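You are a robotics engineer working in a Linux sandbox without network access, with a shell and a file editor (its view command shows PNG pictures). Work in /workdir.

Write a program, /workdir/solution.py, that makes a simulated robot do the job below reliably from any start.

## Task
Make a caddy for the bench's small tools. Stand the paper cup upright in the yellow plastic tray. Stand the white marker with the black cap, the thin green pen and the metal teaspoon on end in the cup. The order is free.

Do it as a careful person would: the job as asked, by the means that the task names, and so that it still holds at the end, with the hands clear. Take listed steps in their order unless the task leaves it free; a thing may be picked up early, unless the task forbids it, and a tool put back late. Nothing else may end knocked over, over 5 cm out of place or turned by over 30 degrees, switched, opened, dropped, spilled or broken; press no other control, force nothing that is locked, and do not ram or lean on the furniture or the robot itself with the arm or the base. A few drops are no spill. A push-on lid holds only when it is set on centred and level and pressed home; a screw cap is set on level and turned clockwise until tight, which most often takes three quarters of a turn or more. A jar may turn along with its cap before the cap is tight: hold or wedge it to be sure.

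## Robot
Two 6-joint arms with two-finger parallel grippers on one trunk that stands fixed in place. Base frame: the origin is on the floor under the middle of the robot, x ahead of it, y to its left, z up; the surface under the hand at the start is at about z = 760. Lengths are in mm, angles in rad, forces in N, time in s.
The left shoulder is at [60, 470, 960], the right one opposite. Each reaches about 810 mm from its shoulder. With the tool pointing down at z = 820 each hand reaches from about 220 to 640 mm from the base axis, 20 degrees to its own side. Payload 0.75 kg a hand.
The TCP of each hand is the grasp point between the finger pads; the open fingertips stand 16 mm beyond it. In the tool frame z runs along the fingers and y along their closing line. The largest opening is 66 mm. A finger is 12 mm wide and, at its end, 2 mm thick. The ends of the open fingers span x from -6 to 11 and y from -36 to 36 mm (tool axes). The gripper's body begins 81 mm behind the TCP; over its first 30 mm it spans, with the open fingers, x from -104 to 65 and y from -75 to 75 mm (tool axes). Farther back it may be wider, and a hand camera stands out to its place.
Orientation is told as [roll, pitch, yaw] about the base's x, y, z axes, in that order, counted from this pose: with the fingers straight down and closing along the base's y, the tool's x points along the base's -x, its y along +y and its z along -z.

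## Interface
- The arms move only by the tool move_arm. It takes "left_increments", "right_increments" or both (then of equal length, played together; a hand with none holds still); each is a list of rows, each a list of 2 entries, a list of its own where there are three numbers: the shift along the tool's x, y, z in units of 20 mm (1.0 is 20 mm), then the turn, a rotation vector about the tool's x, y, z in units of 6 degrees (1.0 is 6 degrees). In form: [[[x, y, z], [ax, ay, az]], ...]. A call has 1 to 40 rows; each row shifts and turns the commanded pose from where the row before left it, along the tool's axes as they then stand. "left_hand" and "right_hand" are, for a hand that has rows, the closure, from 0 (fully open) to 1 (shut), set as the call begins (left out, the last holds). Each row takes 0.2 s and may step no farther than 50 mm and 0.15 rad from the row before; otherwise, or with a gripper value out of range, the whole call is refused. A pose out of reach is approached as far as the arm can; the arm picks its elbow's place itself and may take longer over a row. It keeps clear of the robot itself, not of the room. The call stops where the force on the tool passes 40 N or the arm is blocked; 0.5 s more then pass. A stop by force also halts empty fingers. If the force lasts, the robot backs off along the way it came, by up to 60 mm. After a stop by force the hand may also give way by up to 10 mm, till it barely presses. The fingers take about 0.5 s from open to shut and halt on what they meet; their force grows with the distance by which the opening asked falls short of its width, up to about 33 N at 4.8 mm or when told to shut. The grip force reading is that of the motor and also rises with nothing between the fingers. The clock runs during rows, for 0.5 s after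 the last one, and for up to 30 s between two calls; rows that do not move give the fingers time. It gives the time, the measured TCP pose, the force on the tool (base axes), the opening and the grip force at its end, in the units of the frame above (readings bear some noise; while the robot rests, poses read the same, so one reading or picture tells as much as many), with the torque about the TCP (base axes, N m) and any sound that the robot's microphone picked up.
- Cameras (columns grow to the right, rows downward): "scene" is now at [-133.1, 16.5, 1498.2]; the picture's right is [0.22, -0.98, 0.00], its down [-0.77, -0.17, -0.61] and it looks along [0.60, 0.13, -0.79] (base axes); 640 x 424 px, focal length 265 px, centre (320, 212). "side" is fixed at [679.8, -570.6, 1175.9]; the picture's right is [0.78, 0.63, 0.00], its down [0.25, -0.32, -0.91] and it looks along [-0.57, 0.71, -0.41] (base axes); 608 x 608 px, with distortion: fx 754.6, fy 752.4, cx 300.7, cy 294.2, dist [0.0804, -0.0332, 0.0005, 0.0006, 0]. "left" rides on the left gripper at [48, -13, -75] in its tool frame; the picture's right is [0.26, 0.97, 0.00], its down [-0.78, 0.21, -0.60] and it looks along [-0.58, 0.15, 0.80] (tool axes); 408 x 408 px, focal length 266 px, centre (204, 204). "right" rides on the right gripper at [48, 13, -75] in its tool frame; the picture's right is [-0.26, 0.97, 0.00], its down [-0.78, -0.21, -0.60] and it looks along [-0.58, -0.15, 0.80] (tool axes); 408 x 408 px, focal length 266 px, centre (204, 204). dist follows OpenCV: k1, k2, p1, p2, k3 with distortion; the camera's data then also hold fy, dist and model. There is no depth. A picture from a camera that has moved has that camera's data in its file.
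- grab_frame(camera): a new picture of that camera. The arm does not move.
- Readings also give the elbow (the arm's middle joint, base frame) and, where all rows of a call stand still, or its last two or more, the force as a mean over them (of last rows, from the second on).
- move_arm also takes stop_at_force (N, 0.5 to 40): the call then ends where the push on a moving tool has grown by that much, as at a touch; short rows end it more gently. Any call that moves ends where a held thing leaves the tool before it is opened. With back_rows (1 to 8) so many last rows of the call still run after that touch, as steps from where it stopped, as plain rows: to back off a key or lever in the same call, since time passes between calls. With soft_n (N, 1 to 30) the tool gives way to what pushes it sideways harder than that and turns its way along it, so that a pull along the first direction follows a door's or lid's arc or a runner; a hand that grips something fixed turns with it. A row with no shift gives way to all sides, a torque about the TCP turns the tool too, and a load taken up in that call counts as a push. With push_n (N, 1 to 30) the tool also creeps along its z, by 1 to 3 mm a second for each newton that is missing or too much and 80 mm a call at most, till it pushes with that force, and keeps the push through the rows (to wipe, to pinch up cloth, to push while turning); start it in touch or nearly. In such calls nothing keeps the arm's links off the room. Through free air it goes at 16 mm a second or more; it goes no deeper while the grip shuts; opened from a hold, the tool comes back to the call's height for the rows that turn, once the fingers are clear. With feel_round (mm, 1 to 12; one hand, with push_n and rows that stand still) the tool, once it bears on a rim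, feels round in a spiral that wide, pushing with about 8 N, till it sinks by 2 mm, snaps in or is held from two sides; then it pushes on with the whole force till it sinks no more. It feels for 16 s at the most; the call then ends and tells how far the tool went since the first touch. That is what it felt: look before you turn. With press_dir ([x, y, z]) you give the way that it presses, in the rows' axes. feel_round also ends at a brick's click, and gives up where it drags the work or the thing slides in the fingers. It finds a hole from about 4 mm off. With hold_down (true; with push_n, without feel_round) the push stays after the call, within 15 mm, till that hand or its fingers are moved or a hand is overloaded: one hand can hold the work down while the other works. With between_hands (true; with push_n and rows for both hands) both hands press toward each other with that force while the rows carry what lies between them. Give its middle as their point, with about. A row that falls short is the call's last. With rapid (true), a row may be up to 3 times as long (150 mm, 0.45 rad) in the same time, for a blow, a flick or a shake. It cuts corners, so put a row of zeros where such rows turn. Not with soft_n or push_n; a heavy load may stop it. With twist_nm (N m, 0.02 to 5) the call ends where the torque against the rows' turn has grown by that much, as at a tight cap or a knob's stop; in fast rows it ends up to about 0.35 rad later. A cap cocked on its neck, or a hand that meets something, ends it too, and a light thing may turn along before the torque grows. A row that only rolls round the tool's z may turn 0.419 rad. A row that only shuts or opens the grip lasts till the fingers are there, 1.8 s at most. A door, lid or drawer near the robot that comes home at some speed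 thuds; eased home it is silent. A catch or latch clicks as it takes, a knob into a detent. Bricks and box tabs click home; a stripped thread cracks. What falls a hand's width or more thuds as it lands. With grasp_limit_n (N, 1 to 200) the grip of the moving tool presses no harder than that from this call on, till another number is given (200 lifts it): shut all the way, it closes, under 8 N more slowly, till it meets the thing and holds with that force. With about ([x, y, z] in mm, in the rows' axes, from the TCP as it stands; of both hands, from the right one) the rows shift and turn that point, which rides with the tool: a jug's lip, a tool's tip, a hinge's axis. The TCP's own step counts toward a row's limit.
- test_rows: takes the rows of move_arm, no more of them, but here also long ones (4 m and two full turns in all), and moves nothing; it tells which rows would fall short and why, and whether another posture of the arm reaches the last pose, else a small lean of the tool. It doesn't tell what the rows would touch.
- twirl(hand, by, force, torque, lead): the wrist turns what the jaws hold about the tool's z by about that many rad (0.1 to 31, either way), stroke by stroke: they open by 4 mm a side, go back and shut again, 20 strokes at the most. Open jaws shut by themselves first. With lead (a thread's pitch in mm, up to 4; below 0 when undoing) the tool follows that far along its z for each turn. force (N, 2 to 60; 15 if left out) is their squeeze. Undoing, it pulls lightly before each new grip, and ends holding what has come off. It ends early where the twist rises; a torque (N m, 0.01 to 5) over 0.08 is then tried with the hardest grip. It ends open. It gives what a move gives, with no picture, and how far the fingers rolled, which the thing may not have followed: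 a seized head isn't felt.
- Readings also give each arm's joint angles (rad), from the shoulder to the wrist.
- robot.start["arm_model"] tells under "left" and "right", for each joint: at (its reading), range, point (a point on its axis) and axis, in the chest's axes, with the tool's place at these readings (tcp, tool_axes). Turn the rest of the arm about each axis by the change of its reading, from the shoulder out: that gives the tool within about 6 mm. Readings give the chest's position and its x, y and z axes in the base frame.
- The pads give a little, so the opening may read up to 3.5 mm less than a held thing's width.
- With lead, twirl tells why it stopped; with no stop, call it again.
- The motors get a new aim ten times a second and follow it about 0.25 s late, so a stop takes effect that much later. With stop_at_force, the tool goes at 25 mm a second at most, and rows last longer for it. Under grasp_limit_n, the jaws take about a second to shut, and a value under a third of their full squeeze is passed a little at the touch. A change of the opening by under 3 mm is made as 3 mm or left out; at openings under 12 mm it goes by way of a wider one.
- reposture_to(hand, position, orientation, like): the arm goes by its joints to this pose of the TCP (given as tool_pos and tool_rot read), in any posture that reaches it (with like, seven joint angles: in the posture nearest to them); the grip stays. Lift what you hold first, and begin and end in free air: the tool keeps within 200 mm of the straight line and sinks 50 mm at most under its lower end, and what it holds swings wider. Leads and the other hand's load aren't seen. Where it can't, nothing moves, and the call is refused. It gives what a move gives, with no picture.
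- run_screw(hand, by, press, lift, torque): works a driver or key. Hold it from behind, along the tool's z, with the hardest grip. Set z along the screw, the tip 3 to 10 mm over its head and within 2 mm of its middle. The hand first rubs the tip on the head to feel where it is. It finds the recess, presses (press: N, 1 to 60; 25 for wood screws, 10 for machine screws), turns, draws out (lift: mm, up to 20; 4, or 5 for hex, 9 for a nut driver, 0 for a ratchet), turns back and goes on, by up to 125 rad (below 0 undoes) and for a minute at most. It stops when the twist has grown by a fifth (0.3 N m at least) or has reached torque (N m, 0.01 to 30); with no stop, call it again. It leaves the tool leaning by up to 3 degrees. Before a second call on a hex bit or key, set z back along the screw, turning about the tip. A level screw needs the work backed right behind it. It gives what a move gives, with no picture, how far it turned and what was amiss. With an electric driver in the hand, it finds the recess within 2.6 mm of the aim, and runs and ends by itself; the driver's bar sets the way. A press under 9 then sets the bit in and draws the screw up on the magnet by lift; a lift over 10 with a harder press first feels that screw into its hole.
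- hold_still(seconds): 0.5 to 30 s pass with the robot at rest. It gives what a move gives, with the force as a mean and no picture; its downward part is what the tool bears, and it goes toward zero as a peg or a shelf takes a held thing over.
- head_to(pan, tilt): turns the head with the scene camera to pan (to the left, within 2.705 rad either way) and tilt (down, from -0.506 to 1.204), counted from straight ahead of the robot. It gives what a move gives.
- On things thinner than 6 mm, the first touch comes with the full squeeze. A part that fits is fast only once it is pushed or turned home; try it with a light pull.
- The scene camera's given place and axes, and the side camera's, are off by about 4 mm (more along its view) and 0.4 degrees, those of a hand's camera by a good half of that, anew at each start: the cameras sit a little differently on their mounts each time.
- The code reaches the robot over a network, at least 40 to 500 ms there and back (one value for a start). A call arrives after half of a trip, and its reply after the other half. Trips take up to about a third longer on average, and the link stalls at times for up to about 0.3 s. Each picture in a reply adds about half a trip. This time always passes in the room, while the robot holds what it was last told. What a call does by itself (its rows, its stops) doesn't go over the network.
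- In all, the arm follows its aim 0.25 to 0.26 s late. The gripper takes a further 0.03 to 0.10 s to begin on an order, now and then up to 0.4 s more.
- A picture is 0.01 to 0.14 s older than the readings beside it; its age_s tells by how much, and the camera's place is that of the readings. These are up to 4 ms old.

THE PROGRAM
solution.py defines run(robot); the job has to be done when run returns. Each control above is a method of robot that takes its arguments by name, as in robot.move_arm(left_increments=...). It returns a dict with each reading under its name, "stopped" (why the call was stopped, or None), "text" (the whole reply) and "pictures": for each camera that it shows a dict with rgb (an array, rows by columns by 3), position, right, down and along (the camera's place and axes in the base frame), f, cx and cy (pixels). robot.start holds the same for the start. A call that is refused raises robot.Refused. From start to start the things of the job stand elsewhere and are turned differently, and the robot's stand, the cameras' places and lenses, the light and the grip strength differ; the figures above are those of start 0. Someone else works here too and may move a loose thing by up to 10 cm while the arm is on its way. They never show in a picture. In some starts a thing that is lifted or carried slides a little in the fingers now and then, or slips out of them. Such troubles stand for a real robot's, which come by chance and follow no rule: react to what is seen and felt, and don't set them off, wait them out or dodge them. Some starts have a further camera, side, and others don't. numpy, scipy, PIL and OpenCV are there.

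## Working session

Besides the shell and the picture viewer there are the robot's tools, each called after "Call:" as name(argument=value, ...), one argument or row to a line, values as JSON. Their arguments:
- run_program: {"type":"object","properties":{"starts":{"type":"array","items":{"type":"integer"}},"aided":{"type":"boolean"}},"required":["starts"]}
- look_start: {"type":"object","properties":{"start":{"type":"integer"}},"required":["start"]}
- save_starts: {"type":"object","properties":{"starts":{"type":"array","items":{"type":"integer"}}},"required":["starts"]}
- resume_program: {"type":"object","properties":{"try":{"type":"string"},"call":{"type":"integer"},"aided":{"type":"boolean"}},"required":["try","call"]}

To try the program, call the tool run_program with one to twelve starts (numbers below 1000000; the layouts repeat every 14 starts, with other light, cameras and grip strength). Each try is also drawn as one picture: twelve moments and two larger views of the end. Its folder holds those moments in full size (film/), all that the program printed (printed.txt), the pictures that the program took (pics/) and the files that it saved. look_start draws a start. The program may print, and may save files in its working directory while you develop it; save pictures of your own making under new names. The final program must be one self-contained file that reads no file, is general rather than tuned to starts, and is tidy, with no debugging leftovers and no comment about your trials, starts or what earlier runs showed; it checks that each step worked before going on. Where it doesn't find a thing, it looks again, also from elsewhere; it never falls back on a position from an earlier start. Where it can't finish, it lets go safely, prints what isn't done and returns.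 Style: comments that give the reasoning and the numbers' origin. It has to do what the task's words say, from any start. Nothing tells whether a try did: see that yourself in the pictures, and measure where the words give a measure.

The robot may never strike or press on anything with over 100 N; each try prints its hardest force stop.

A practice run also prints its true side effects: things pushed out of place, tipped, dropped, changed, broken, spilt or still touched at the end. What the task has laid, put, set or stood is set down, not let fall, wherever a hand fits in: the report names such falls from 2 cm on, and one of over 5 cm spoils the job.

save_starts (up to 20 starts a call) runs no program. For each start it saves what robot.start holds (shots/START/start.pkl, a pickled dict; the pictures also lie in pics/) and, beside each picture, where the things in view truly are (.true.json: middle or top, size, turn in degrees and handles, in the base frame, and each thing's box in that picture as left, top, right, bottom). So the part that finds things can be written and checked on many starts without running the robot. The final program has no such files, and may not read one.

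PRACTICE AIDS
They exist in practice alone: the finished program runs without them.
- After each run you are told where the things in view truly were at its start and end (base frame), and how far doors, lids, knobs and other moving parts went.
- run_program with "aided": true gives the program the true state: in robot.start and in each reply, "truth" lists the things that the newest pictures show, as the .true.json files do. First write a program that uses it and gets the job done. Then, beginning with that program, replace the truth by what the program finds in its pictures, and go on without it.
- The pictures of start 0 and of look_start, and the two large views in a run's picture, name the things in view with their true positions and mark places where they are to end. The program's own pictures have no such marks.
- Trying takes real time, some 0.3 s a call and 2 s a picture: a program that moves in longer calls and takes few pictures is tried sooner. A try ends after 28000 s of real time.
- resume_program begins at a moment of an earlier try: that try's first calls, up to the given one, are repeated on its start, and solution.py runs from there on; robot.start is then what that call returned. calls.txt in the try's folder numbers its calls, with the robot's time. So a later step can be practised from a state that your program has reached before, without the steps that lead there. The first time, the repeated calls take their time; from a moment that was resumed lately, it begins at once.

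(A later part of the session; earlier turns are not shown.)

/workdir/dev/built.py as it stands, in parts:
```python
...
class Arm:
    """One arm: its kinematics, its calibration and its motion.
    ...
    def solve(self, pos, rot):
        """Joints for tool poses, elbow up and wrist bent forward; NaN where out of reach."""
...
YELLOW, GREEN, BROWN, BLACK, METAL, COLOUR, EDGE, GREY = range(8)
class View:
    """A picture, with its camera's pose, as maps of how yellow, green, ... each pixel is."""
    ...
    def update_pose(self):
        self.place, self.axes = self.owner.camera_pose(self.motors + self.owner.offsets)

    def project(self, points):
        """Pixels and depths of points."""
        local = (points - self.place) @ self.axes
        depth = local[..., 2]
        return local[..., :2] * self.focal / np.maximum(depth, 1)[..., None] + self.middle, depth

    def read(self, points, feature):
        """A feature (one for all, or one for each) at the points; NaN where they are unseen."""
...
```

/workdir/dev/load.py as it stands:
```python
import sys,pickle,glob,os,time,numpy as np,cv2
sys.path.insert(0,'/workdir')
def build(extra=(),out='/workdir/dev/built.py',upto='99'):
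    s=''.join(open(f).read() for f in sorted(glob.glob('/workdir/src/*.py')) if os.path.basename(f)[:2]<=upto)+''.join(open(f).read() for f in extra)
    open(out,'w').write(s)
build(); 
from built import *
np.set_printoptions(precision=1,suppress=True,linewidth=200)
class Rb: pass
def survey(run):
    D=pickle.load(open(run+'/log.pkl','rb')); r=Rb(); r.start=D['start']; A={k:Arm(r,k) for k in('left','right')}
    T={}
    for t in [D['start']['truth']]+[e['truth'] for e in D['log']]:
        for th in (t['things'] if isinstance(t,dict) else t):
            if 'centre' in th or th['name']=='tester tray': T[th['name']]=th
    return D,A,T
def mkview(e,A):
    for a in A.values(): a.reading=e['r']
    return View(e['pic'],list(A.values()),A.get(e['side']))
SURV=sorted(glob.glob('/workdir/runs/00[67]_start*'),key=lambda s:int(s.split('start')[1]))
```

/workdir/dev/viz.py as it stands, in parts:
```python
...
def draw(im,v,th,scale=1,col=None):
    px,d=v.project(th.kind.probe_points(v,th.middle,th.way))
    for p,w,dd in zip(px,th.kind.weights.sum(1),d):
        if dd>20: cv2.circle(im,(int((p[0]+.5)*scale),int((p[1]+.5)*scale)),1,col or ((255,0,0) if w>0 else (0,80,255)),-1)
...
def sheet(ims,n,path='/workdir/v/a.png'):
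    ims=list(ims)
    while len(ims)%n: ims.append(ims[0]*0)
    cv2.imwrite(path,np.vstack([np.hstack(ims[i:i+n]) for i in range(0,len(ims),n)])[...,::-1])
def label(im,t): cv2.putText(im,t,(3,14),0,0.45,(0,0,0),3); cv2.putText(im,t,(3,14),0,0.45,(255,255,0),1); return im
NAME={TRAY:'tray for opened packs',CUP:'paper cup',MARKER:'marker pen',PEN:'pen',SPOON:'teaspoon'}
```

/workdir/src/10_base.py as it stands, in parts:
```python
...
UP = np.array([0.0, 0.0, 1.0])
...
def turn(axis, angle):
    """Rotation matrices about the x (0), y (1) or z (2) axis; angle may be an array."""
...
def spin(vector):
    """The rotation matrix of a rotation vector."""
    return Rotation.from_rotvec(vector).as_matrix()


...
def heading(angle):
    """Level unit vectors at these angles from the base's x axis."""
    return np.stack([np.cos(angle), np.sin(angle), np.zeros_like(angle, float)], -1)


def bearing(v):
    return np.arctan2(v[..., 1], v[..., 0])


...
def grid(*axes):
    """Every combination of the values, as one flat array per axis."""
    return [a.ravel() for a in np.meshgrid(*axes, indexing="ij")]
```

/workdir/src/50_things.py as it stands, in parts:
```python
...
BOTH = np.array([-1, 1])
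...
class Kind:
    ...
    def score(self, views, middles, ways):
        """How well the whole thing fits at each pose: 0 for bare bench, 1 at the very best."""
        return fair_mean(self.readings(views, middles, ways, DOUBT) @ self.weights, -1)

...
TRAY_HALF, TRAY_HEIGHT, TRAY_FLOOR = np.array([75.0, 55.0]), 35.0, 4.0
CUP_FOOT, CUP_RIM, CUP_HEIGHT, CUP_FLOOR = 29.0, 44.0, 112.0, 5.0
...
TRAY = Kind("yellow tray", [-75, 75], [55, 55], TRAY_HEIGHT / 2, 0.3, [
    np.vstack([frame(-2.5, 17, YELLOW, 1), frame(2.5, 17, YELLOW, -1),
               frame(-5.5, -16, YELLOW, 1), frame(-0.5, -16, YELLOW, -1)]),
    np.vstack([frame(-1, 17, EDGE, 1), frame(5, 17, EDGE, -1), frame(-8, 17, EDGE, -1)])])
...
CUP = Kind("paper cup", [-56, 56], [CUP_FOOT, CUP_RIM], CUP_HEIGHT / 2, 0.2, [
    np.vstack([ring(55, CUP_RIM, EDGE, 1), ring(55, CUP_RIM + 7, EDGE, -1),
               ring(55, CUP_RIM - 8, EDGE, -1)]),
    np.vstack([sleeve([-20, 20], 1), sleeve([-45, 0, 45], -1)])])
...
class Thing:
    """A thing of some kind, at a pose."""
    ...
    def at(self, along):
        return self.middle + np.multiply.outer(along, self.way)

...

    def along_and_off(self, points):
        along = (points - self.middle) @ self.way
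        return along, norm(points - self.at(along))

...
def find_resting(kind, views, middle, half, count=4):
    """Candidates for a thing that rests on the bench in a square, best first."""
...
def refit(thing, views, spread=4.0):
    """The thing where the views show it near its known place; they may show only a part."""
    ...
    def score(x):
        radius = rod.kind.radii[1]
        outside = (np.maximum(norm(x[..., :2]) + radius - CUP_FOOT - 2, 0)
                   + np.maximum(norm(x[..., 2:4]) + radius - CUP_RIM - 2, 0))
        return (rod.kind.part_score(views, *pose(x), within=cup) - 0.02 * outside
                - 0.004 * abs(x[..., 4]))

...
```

View /workdir/runs/008_start1/film.png

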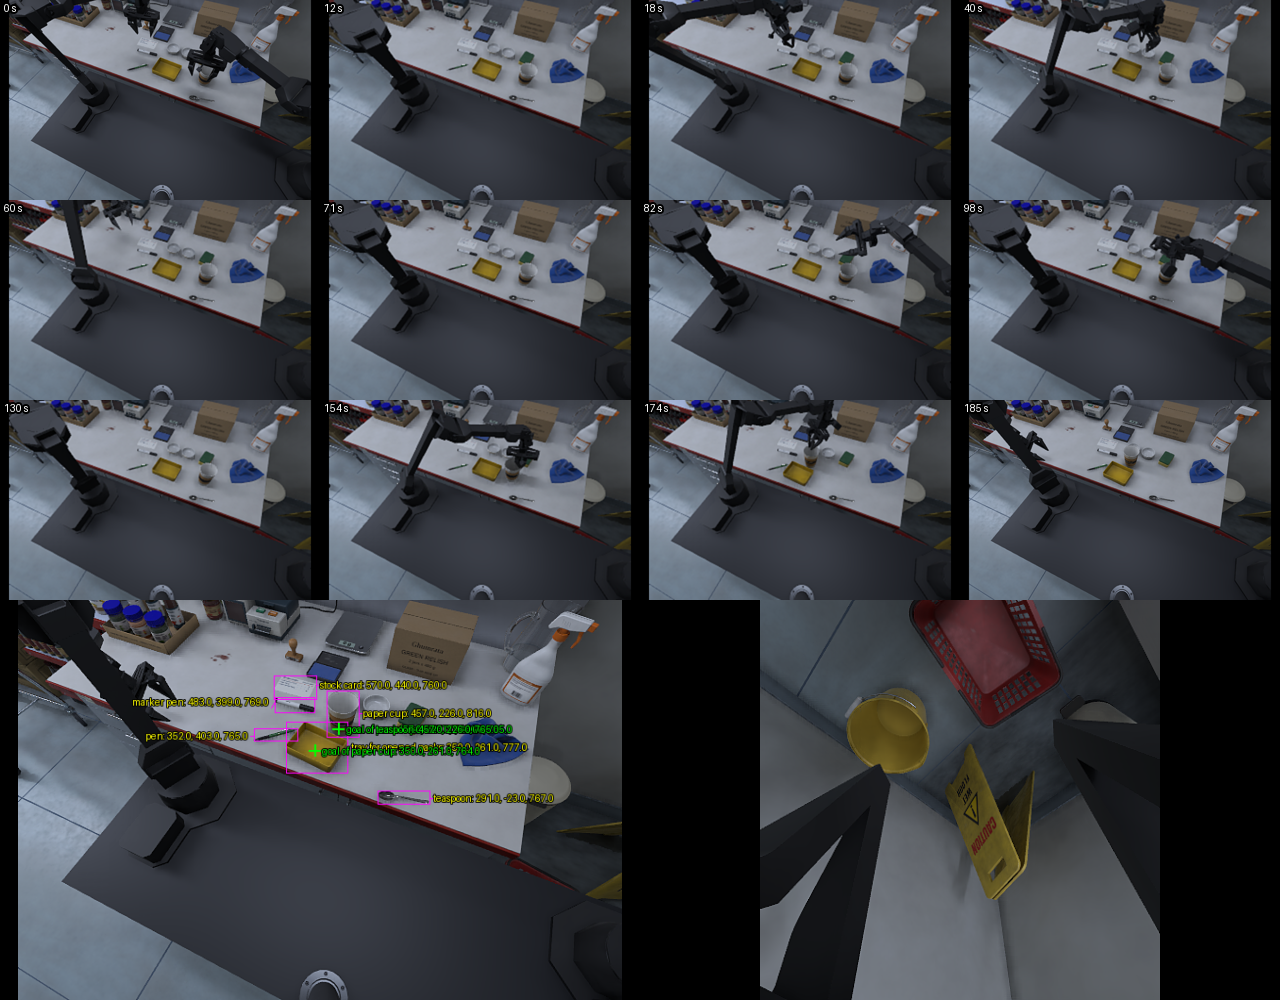

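```bash
cd /workdir/dev && cat > ev.py <<'E'
"""ev.py RUN [from] [to]: timeline of a recorded try"""
import sys,pickle,glob,numpy as np
np.set_printoptions(precision=0,suppress=True,linewidth=200)
TN={'yellow tray':'tray for opened packs','paper cup':'paper cup','marker':'marker pen','pen':'pen','teaspoon':'teaspoon'}
def path(r): return r if r.startswith('/') else sorted(glob.glob(f'/workdir/runs/{r}*' if '_' not in r else f'/workdir/runs/{r.split("_")[0]}_start{r.split("_")[1]}'))[0]
def load(r): return pickle.load(open(path(r)+'/log.pkl','rb'))
def I(v): return '('+','.join(str(int(round(x))) for x in v)+')'
if __name__=='__main__':
    D=load(sys.argv[1]); lo=int(sys.argv[2]) if len(sys.argv)>2 else 0; hi=int(sys.argv[3]) if len(sys.argv)>3 else 9999
    last={}; est={}; n=0
    for e in D['ev']:
        n=e.get('n',n); show=lo<=n<=hi
        if 'n' in e:
            ch=[]
            for k,t in e['truth'].items():
                v=np.r_[t['centre'],t['tilt']]
                if k not in last or abs(v-last[k]).max()>1.5:
                    if k in last: ch.append(f"{k[:6]}->{I(t['centre'])} y{t['yaw']:.0f} t{t['tilt']}")
                    last[k]=v
            if not show: continue
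            if e['type']=='grab_frame': print(n,'PIC',e['args']['camera'],*ch); continue
            s='left' if 'left_increments' in e['args'] or e['args'].get('hand')=='left' else 'right'; r=e['r']
            if '-v' in sys.argv or ch or e['text'] or s+'_hand' in e['args']: print(n,s[0],f"t{r['t']:.0f}",I(r[s+'_tool_pos']),f"op {r[s+'_opening']} F{r[s+'_finger_force']}",*ch,[l for l in (e['text'] or '').split('\n') if 'sound' in l or 'stop' in l] or '')
        else:
            ch=[]
            for k,(m,w,sc) in e['state']['things'].items():
                if k not in est or abs(est[k]-m).max()>0.01:
                    est[k]=m; ch.append(f"{k[:6]} {I(m)} e{I(m-last[TN[k]][:3]) if TN[k] in last else ''} t{np.degrees(np.arcsin(min(1,abs(w[2])))):.0f} s{sc:.2f};")
            if not show: continue
            if e['type']=='trouble': print('   TROUBLE',e['tag'],e['msg'],*ch)
            elif e['type']=='in':
                if e['tag'].split()[0] in('stand_rod','move_cup') or ch: print('  >>',e['tag'],*ch)
            elif ch or e['ret'] is not None: print('  <<',e['tag'],*ch,f"cost {e['ret']['cost']:.1f} {e['ret']['arm']} op {e['ret']['opening']}" if isinstance(e['ret'],dict) else e['ret'] if e['ret'] is not None else '')
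E
python ev.py 008
```

```text
5 PIC scene
  >> take_stock  yellow (400,221,778) e(2,-5,0) t0 s0.40;
  << take_stock  yellow (400,221,778) e(2,-5,0) t0 s0.40; paper  (417,-6,816) e(7,-6,0) t90 s0.63; pen (353,397,765) e(1,-6,0) t0 s0.67; marker (486,398,769) e(3,-1,0) t0 s0.49; teaspo (296,-29,767) e(5,-6,0) t0 s0.60; 
7 PIC left
9 PIC left
12 PIC left
14 PIC left
16 PIC left
18 PIC left
20 PIC left
22 PIC left
25 PIC right
27 PIC right
29 PIC right
31 PIC right
33 PIC right
36 PIC right
38 PIC right
40 PIC right
  << take_stock  yellow (402,233,778) e(4,7,0) t0 s0.25; paper  (415,-3,816) e(5,-3,0) t90 s0.21; marker (490,398,769) e(7,-1,0) t0 s0.39; teaspo (260,667,767) e(-31,690,0) t0 s0.35; 
  >> move_cup 
  << plan_cup  cost 5.6 left op 36.0
44 PIC left
  << locate yellow tray left yellow (404,228,778) e(6,2,0) t0 s0.56; 
  << plan_cup  cost 4.1 left op 36.0
46 PIC left
  << locate paper cup left paper  (419,6,816) e(9,6,0) t90 s0.20; 
  << plan_cup  cost 2.7 left op 36.0
47 l t142 (415,59,913) op 66.0 F0.0 paper ->(382,86,816) y42 t0 
48 PIC left
49 l t143 (415,58,913) op 36.0 F0.1 
50 l t146 (413,51,868) op 36.0 F0.0 paper ->(385,83,816) y41 t0 
55 l t154 (416,54,874) op 4.0 F8.7 paper ->(408,78,819) y0 t6 
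56 PIC left
57 l t157 (415,53,916) op 2.2 F11.5 paper ->(407,70,856) y-1 t16 
58 PIC left
59 l t163 (438,227,918) op 2.2 F11.3 paper ->(465,225,856) y-90 t14 tray f->(401,249,777) y-178 t0 
60 PIC left
61 l t166 (441,226,882) op 2.5 F8.2 paper ->(469,224,821) y-90 t13 tray f->(350,261,777) y173 t0 
63 PIC left
64 l t169 (439,226,870) op 20.5 F0.0 paper ->(464,224,819) y-90 t7 
65 l t172 (441,226,920) op 20.5 F0.0 paper ->(457,226,816) y-90 t0 
  >> inspect_cup left paper  (404,228,820) e(-53,2,4) t90 s0.20;
67 l t176 (413,218,955) op 66.0 F0.2 
68 PIC left
70 PIC left
  << inspect_cup left yellow (402,227,778) e(52,-34,0) t0 s0.04; paper  (414,249,820) e(-43,23,4) t90 s0.10; 
  >> stand_rod teaspoon
  << plan_rod teaspoon cost 15.0 left op 35.0
72 PIC left
   TROUBLE locate teaspoon left the teaspoon is not where it was
   TROUBLE stand_rod teaspoon the teaspoon is not where it was
```

```bash
cd /workdir/dev && cat > rp.py <<'E'
"""replay helpers: rebuild Views from a recorded try"""
from viz import *
import ev as EVM
class Try:
    def __init__(s,r):
        s.D=EVM.load(r); s.rb=Rb(); s.rb.start=s.D['start']; s.A={k:Arm(s.rb,k) for k in('left','right')}; s.ev=s.D['ev']
        s.cal=[e for e in s.ev if 'state' in e][-1]['state']['cal']
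        s.pics=[e['n'] for e in s.ev if e.get('pic')]
    def calibrated(s):
        for k,a in s.A.items(): a.offsets,a.mount=s.cal[k]
        return s
    def upto(s,n):
        s.truth={}; s.state=None
        for e in s.ev:
            if e.get('n',0)>n: break
            if 'state' in e: s.state=e['state']
            if 'n' in e:
                s.truth.update(e['truth']); s.last=e
                if 'left_tool_pos' in e['r']:
                    for a in s.A.values(): a.reading=e['r']
    def view(s,n):
        s.upto(n); e=s.last; return View(e['pic'],list(s.A.values()),s.A.get(e['args']['camera']))
    def thing(s,kind):
        m,w,sc=s.state['things'][kind.name]; return Thing(kind,m,w,sc)
    def true(s,kind):
        t=s.truth[NAME[kind]]; return Thing(kind,np.array(t['centre']),UP if kind is CUP else heading(np.radians(t['yaw']+90*(kind is TRAY))))
    def survey(s):
        out=[];on=0
        for e in s.ev:
            if e.get('tag','').startswith('survey'): on=e['type']=='in'
            if on and e.get('pic'): out.append(e['n'])
        return out
if __name__=='__main__':
    t=Try(sys.argv[1]).calibrated(); N=t.survey() if sys.argv[2]=='s' else [n for n in t.pics if int(sys.argv[2])<=n<=int(sys.argv[3])]
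    ims=[]
    for n in N:
        v=t.view(n); im=np.clip(v.rgb*1.25,0,255).astype(np.uint8)
        if '-d' in sys.argv:
            nxt=[e for e in t.ev[[id(x) for x in t.ev].index(id(t.last)):] if 'state' in e][0]; t.state=nxt['state']
            for k in NAME:
                if k.name in t.state['things']: draw(im,v,t.thing(k))
        if im.shape[1]>408: im=im[:408,116:524].copy()
        ims.append(label(im,str(n)))
    sheet(ims,min(len(ims),5 if len(ims)>8 else 4))
    print({k:(np.degrees(o).round(1),(m[0]-t.A[k].given_mount[0]).round(1)) for k,(o,m) in t.cal.items()})
E
python rp.py 008 7 60
```

```text
{'left': (array([-0., -0., -0.,  1., -2., -4.]), array([-0.,  1., -0.])), 'right': (array([-1., -1.,  1.,  2., -0., -1.]), array([ 0., -2., -2.]))}
```

View /workdir/v/a.png

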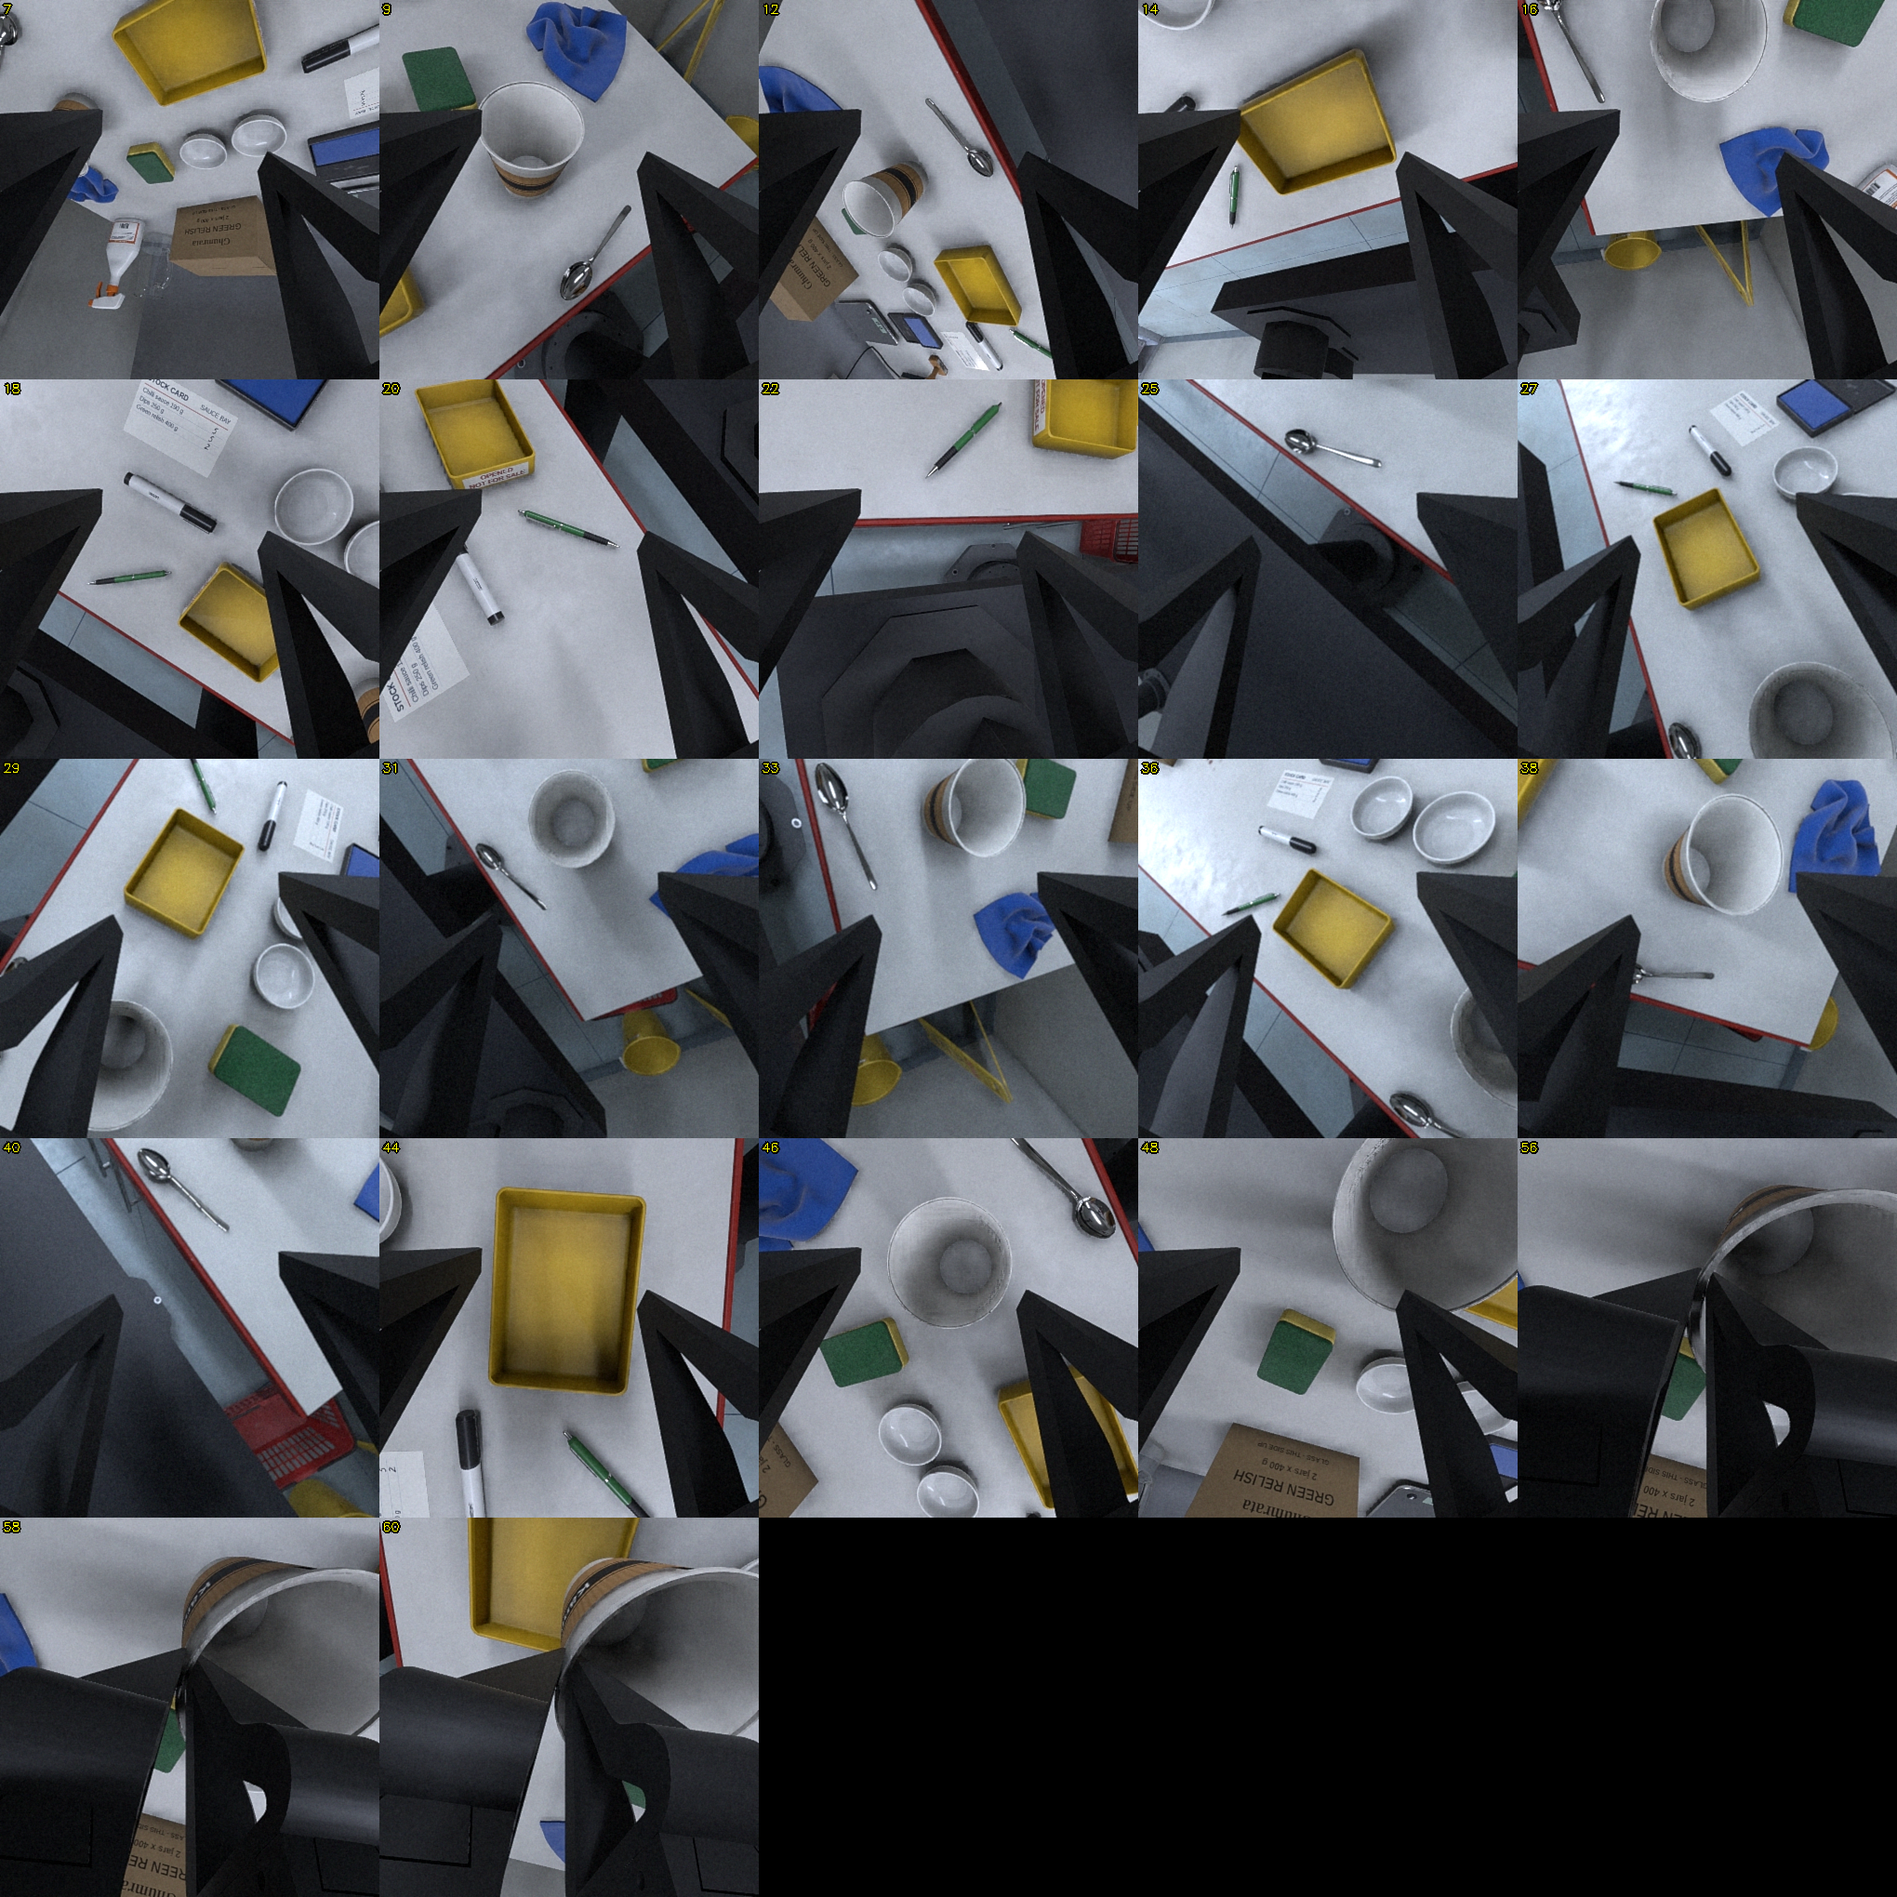

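```bash
cd /workdir && mv src/40_calib.py dev/old_sift_calib.py && cat > src/55_calib.py <<'E'


# ---------------------------------------------------------------------------- calibration
# The hands lie some degrees from where they are read, as if each joint's zero were off. The
# arms' offsets, the cameras' seats and the things' places are fitted together, so that each
# thing appears in each picture where it should.

# How far off each may be. An arm: its joints (rad), its camera's place (mm) and turn (rad).
ARM_SPREAD = np.r_[np.radians([1, 0.7, 0.7, 3, 2, 3]), [2.5] * 3, [np.radians(0.25)] * 3]
HEAD_SPREAD = np.r_[[5.0] * 3, [np.radians(0.4)] * 3]
THING_SPREAD = np.array([30, 30, 0.2])


def sightings(views, things, search):
    """For each thing in each view: the view, the thing's number and its marks' pixels."""
    found = []
    for view, (number, thing) in itertools.product(views, enumerate(things)):
        if np.isfinite(view.read(thing.marks(), GREY)).mean() < 0.7:
            continue
        if search and view.owner:
            seen = find_resting(thing.kind, [view], thing.middle, 50, 1)[0]
            if thing.kind is TRAY:
                seen.way = seen.way * np.sign(seen.way @ thing.way)
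        else:
            seen = refit(thing, [view], 2.5)
        if seen.score > 0.7 * thing.kind.least and seen.way @ thing.way > 0.95:
            found.append((view, number, view.project(seen.marks())[0]))
    return found


def calibrate(arms, head, views, things):
    """Fit the arms, the head's view and the things; returns each arm's count of good sightings."""
    spread = np.r_[np.tile(ARM_SPREAD, 2), HEAD_SPREAD, np.tile(THING_SPREAD, len(things))]
    given_head = head.place, head.axes
    given_things = [(thing.middle, thing.way) for thing in things]

    def misses(x):
        """Adopt these values, in units of their spread; gives each sighting's miss in pixels."""
        *of_arms, of_head, of_things = np.split(x * spread, [12, 24, 30])
        for arm, part in zip(arms, of_arms):
            place, axes = arm.given_mount
            arm.offsets, arm.mount = part[:6], (place + part[6:9], spin(part[9:]) @ axes)
        head.place, head.axes = given_head[0] + of_head[:3], spin(of_head[3:]) @ given_head[1]
        for view in views:
            view.update_pose()
        for thing, (middle, way), part in zip(things, given_things, of_things.reshape(-1, 3)):
            thing.middle, thing.way = middle + part * [1, 1, 0], turn(2, part[2]) @ way
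        marks = [thing.marks() for thing in things]
        return np.array([(view.project(marks[number])[0] - pixels).ravel()
                         for view, number, pixels in seen])

    x = np.zeros(len(spread))
    # Each round measures anew from the better poses. In its Gauss-Newton steps, wrong
    # sightings lose their say as the tolerance (pixels) narrows.
    for search, tolerances in ((True, [20, 10, 5, 3]), (True, [5, 3, 2]), (False, [2, 1.5, 1]),
                               (False, [1, 1])):
        seen = sightings([head] + views, things, search)
        for tolerance in tolerances if seen else []:
            miss = misses(x)
            slope = np.array([(misses(x + 1e-3 * e) - miss).ravel() for e in np.eye(len(x))]) / 1e-3
            weight = np.repeat(0.5 / (tolerance ** 2 + (miss ** 2).mean(1)), miss.shape[1])
            x -= np.linalg.solve(slope * weight @ slope.T + np.eye(len(x)),
                                 slope * weight @ miss.ravel() + x)
        miss = misses(x)
    good = [view.owner for (view, _, _), row in zip(seen, miss) if abs(row).mean() < 1.2]
    return [good.count(arm) for arm in arms], miss
E
python - <<'E'
s=open('/workdir/src/50_things.py').read()
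s=s.replace('''    def along_and_off(self''','''    def marks(self):
        """Four points on it that tell its place in a picture."""
        if self.kind is CUP:
            return self.at(CUP_HEIGHT / 2) + CUP_RIM * heading(np.arange(4) * np.pi / 2)
        if self.kind is TRAY:
            corners = np.stack(grid(BOTH * TRAY_HALF[0], BOTH * TRAY_HALF[1], [0]), 1)
            return self.middle + 0.8 * corners @ turn(2, bearing(self.way)).T
        return self.at(np.array([-55, -20, 20, 55]))

    def along_and_off(self''')
open('/workdir/src/50_things.py','w').write(s)
E
cd dev && cat > t_cal2.py <<'E'
from rp import *
def go(name,A,H,V,T):
    t=time.time()
    things=[find_resting(k,[H],np.array(T[NAME[TRAY]]['centre']),420,6)[0] for k in NAME]
    things=[x for x in things if x.score>0.5*x.kind.least]
    n,miss=calibrate(list(A.values()),H,V,things)
    print(name,n,len(miss),f'{np.median(abs(miss)):.2f}',*[f"{np.degrees(a.offsets)} {a.mount[0]-a.given_mount[0]}" for a in A.values()],round(time.time()-t))
    print('       ',*[f"{x.kind.name[:4]} {(x.middle-T[NAME[x.kind]]['centre'])[:2]} {x.kind.score(V,x.middle,x.way):.2f}" for x in things])
for r in sys.argv[1:]:
    if r[0]=='o':
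        D,A,T=survey(SURV[int(r[1:])]); V=[mkview(e,A) for e in D['log']]; go(r,A,V[0],V[1:],T)
    else:
        t=Try(r); H=t.view(t.pics[0]); T=dict(t.D['ev'][0].get('truth',{})); V=[t.view(n) for n in t.survey()]; go(r,t.A,H,V,t.truth)
E
python t_cal2.py 008 o0 o1 o2 o3 o4 o7 o9 o10 o12
```

```text
008 [15, 15] 39 0.43 [-1.  0. -1.  1. -3. -4.] [-2.  2.  2.] [-2. -1.  1.  3. -0. -0.] [-1. -1.  2.] 7
        yell [13. -5.] 0.53 pape [ 9. -6.] 0.53 mark [16. -1.] 0.34 pen [14. -4.] 0.77 teas [ 8. -4.] 0.51
o0 [10, 12] 31 0.48 [-1. -0.  0.  4.  1.  3.] [-0. -1.  1.] [-0. -0. -0.  1. -0. -1.] [-2.  0. -0.] 6
        yell [-2.  2.] 0.55 pape [2. 3.] 0.53 mark [2. 3.] 0.42 pen [-3.  3.] 0.91 teas [-1.  1.] 0.64
o1 [11, 14] 33 0.37 [-0.  0. -0.  1. -4. -3.] [2. 2. 1.] [-2. -0.  0.  3.  0. -1.] [-0. -3.  0.] 7
        yell [12. -2.] 0.42 pape [ 9. -3.] 0.68 mark [14.  0.] 0.57 pen [13. -2.] 0.92 teas [ 7. -1.] 0.64
o2 [15, 16] 38 0.33 [-1. -0.  0.  3.  1. -0.] [ 1. -2.  1.] [-0.  0. -0.  1. -0.  1.] [-0. -1.  2.] 7
        yell [0. 1.] 0.48 pape [1. 2.] 0.71 mark [1. 5.] 0.53 pen [1. 3.] 0.87 teas [2. 1.] 0.57
o3 [8, 16] 31 0.32 [-2.  0. -0.  2. -4. -3.] [ 2.  0. -3.] [-0. -0. -0. -1. -0. -3.] [-2.  1.  0.] 6
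        yell [ 7. -1.] 0.48 pape [ 5. -3.] 0.66 mark [11. -2.] 0.54 pen [11.  2.] 0.87 teas [ 6. -1.] 0.67
o4 [13, 16] 37 0.38 [ 0.  0.  1. -0.  0. -2.] [ 4. -2. -2.] [-2. -0. -0.  4.  1.  0.] [-1. -1. -3.] 7
        yell [-0.  2.] 0.54 pape [-0.  2.] 0.48 mark [-1.  2.] 0.57 pen [ 1. -0.] 0.89 teas [0. 1.] 0.58
o7 [6, 8] 20 0.26 [ 0.  0.  1. -3. -1.  3.] [-0.  1. -0.] [-1.  0.  0.  2.  2. -1.] [-1.  0. -1.] 5
        yell [-4. -3.] 0.38 pape [-4. -2.] 0.53 mark [-3. -3.] 0.51 pen [-2. -3.] 0.75 teas [-2. -2.] 0.46
o9 [9, 15] 30 0.29 [ 1.  0.  1. -3. -1. -1.] [-1.  0.  0.] [ 1. -0. -0. -1.  0. -1.] [-0. -1. -3.] 5
        yell [-5. -0.] 0.48 pape [-2. -1.] 0.58 mark [-2.  2.] 0.53 pen [-3.  2.] 0.84 teas [-4. -0.] 0.55
o10 [12, 0] 17 0.25 [-1.  0.  0. -0.  1.  2.] [-1. -2.  0.] [0. 0. 0. 0. 0. 0.] [0. 0. 0.] 4
        yell [ -3. -10.] 0.53 pape [-0. -6.] 0.38 mark [-104.  202.] -0.00 pen [-1. -7.] 0.94 teas [-411.  -65.] -0.30
o12 [16, 14] 42 0.59 [ 0. -0. -0. -3. -1.  4.] [-1. -1.  2.] [-1. -0. -0.  3.  0. -1.] [ 0. -0.  2.] 7
        yell [ 3. -3.] 0.52 pape [ 2. -2.] 0.28 mark [ 4. -2.] 0.62 pen [ 4. -2.] 0.91 teas [ 1. -2.] 0.40
```

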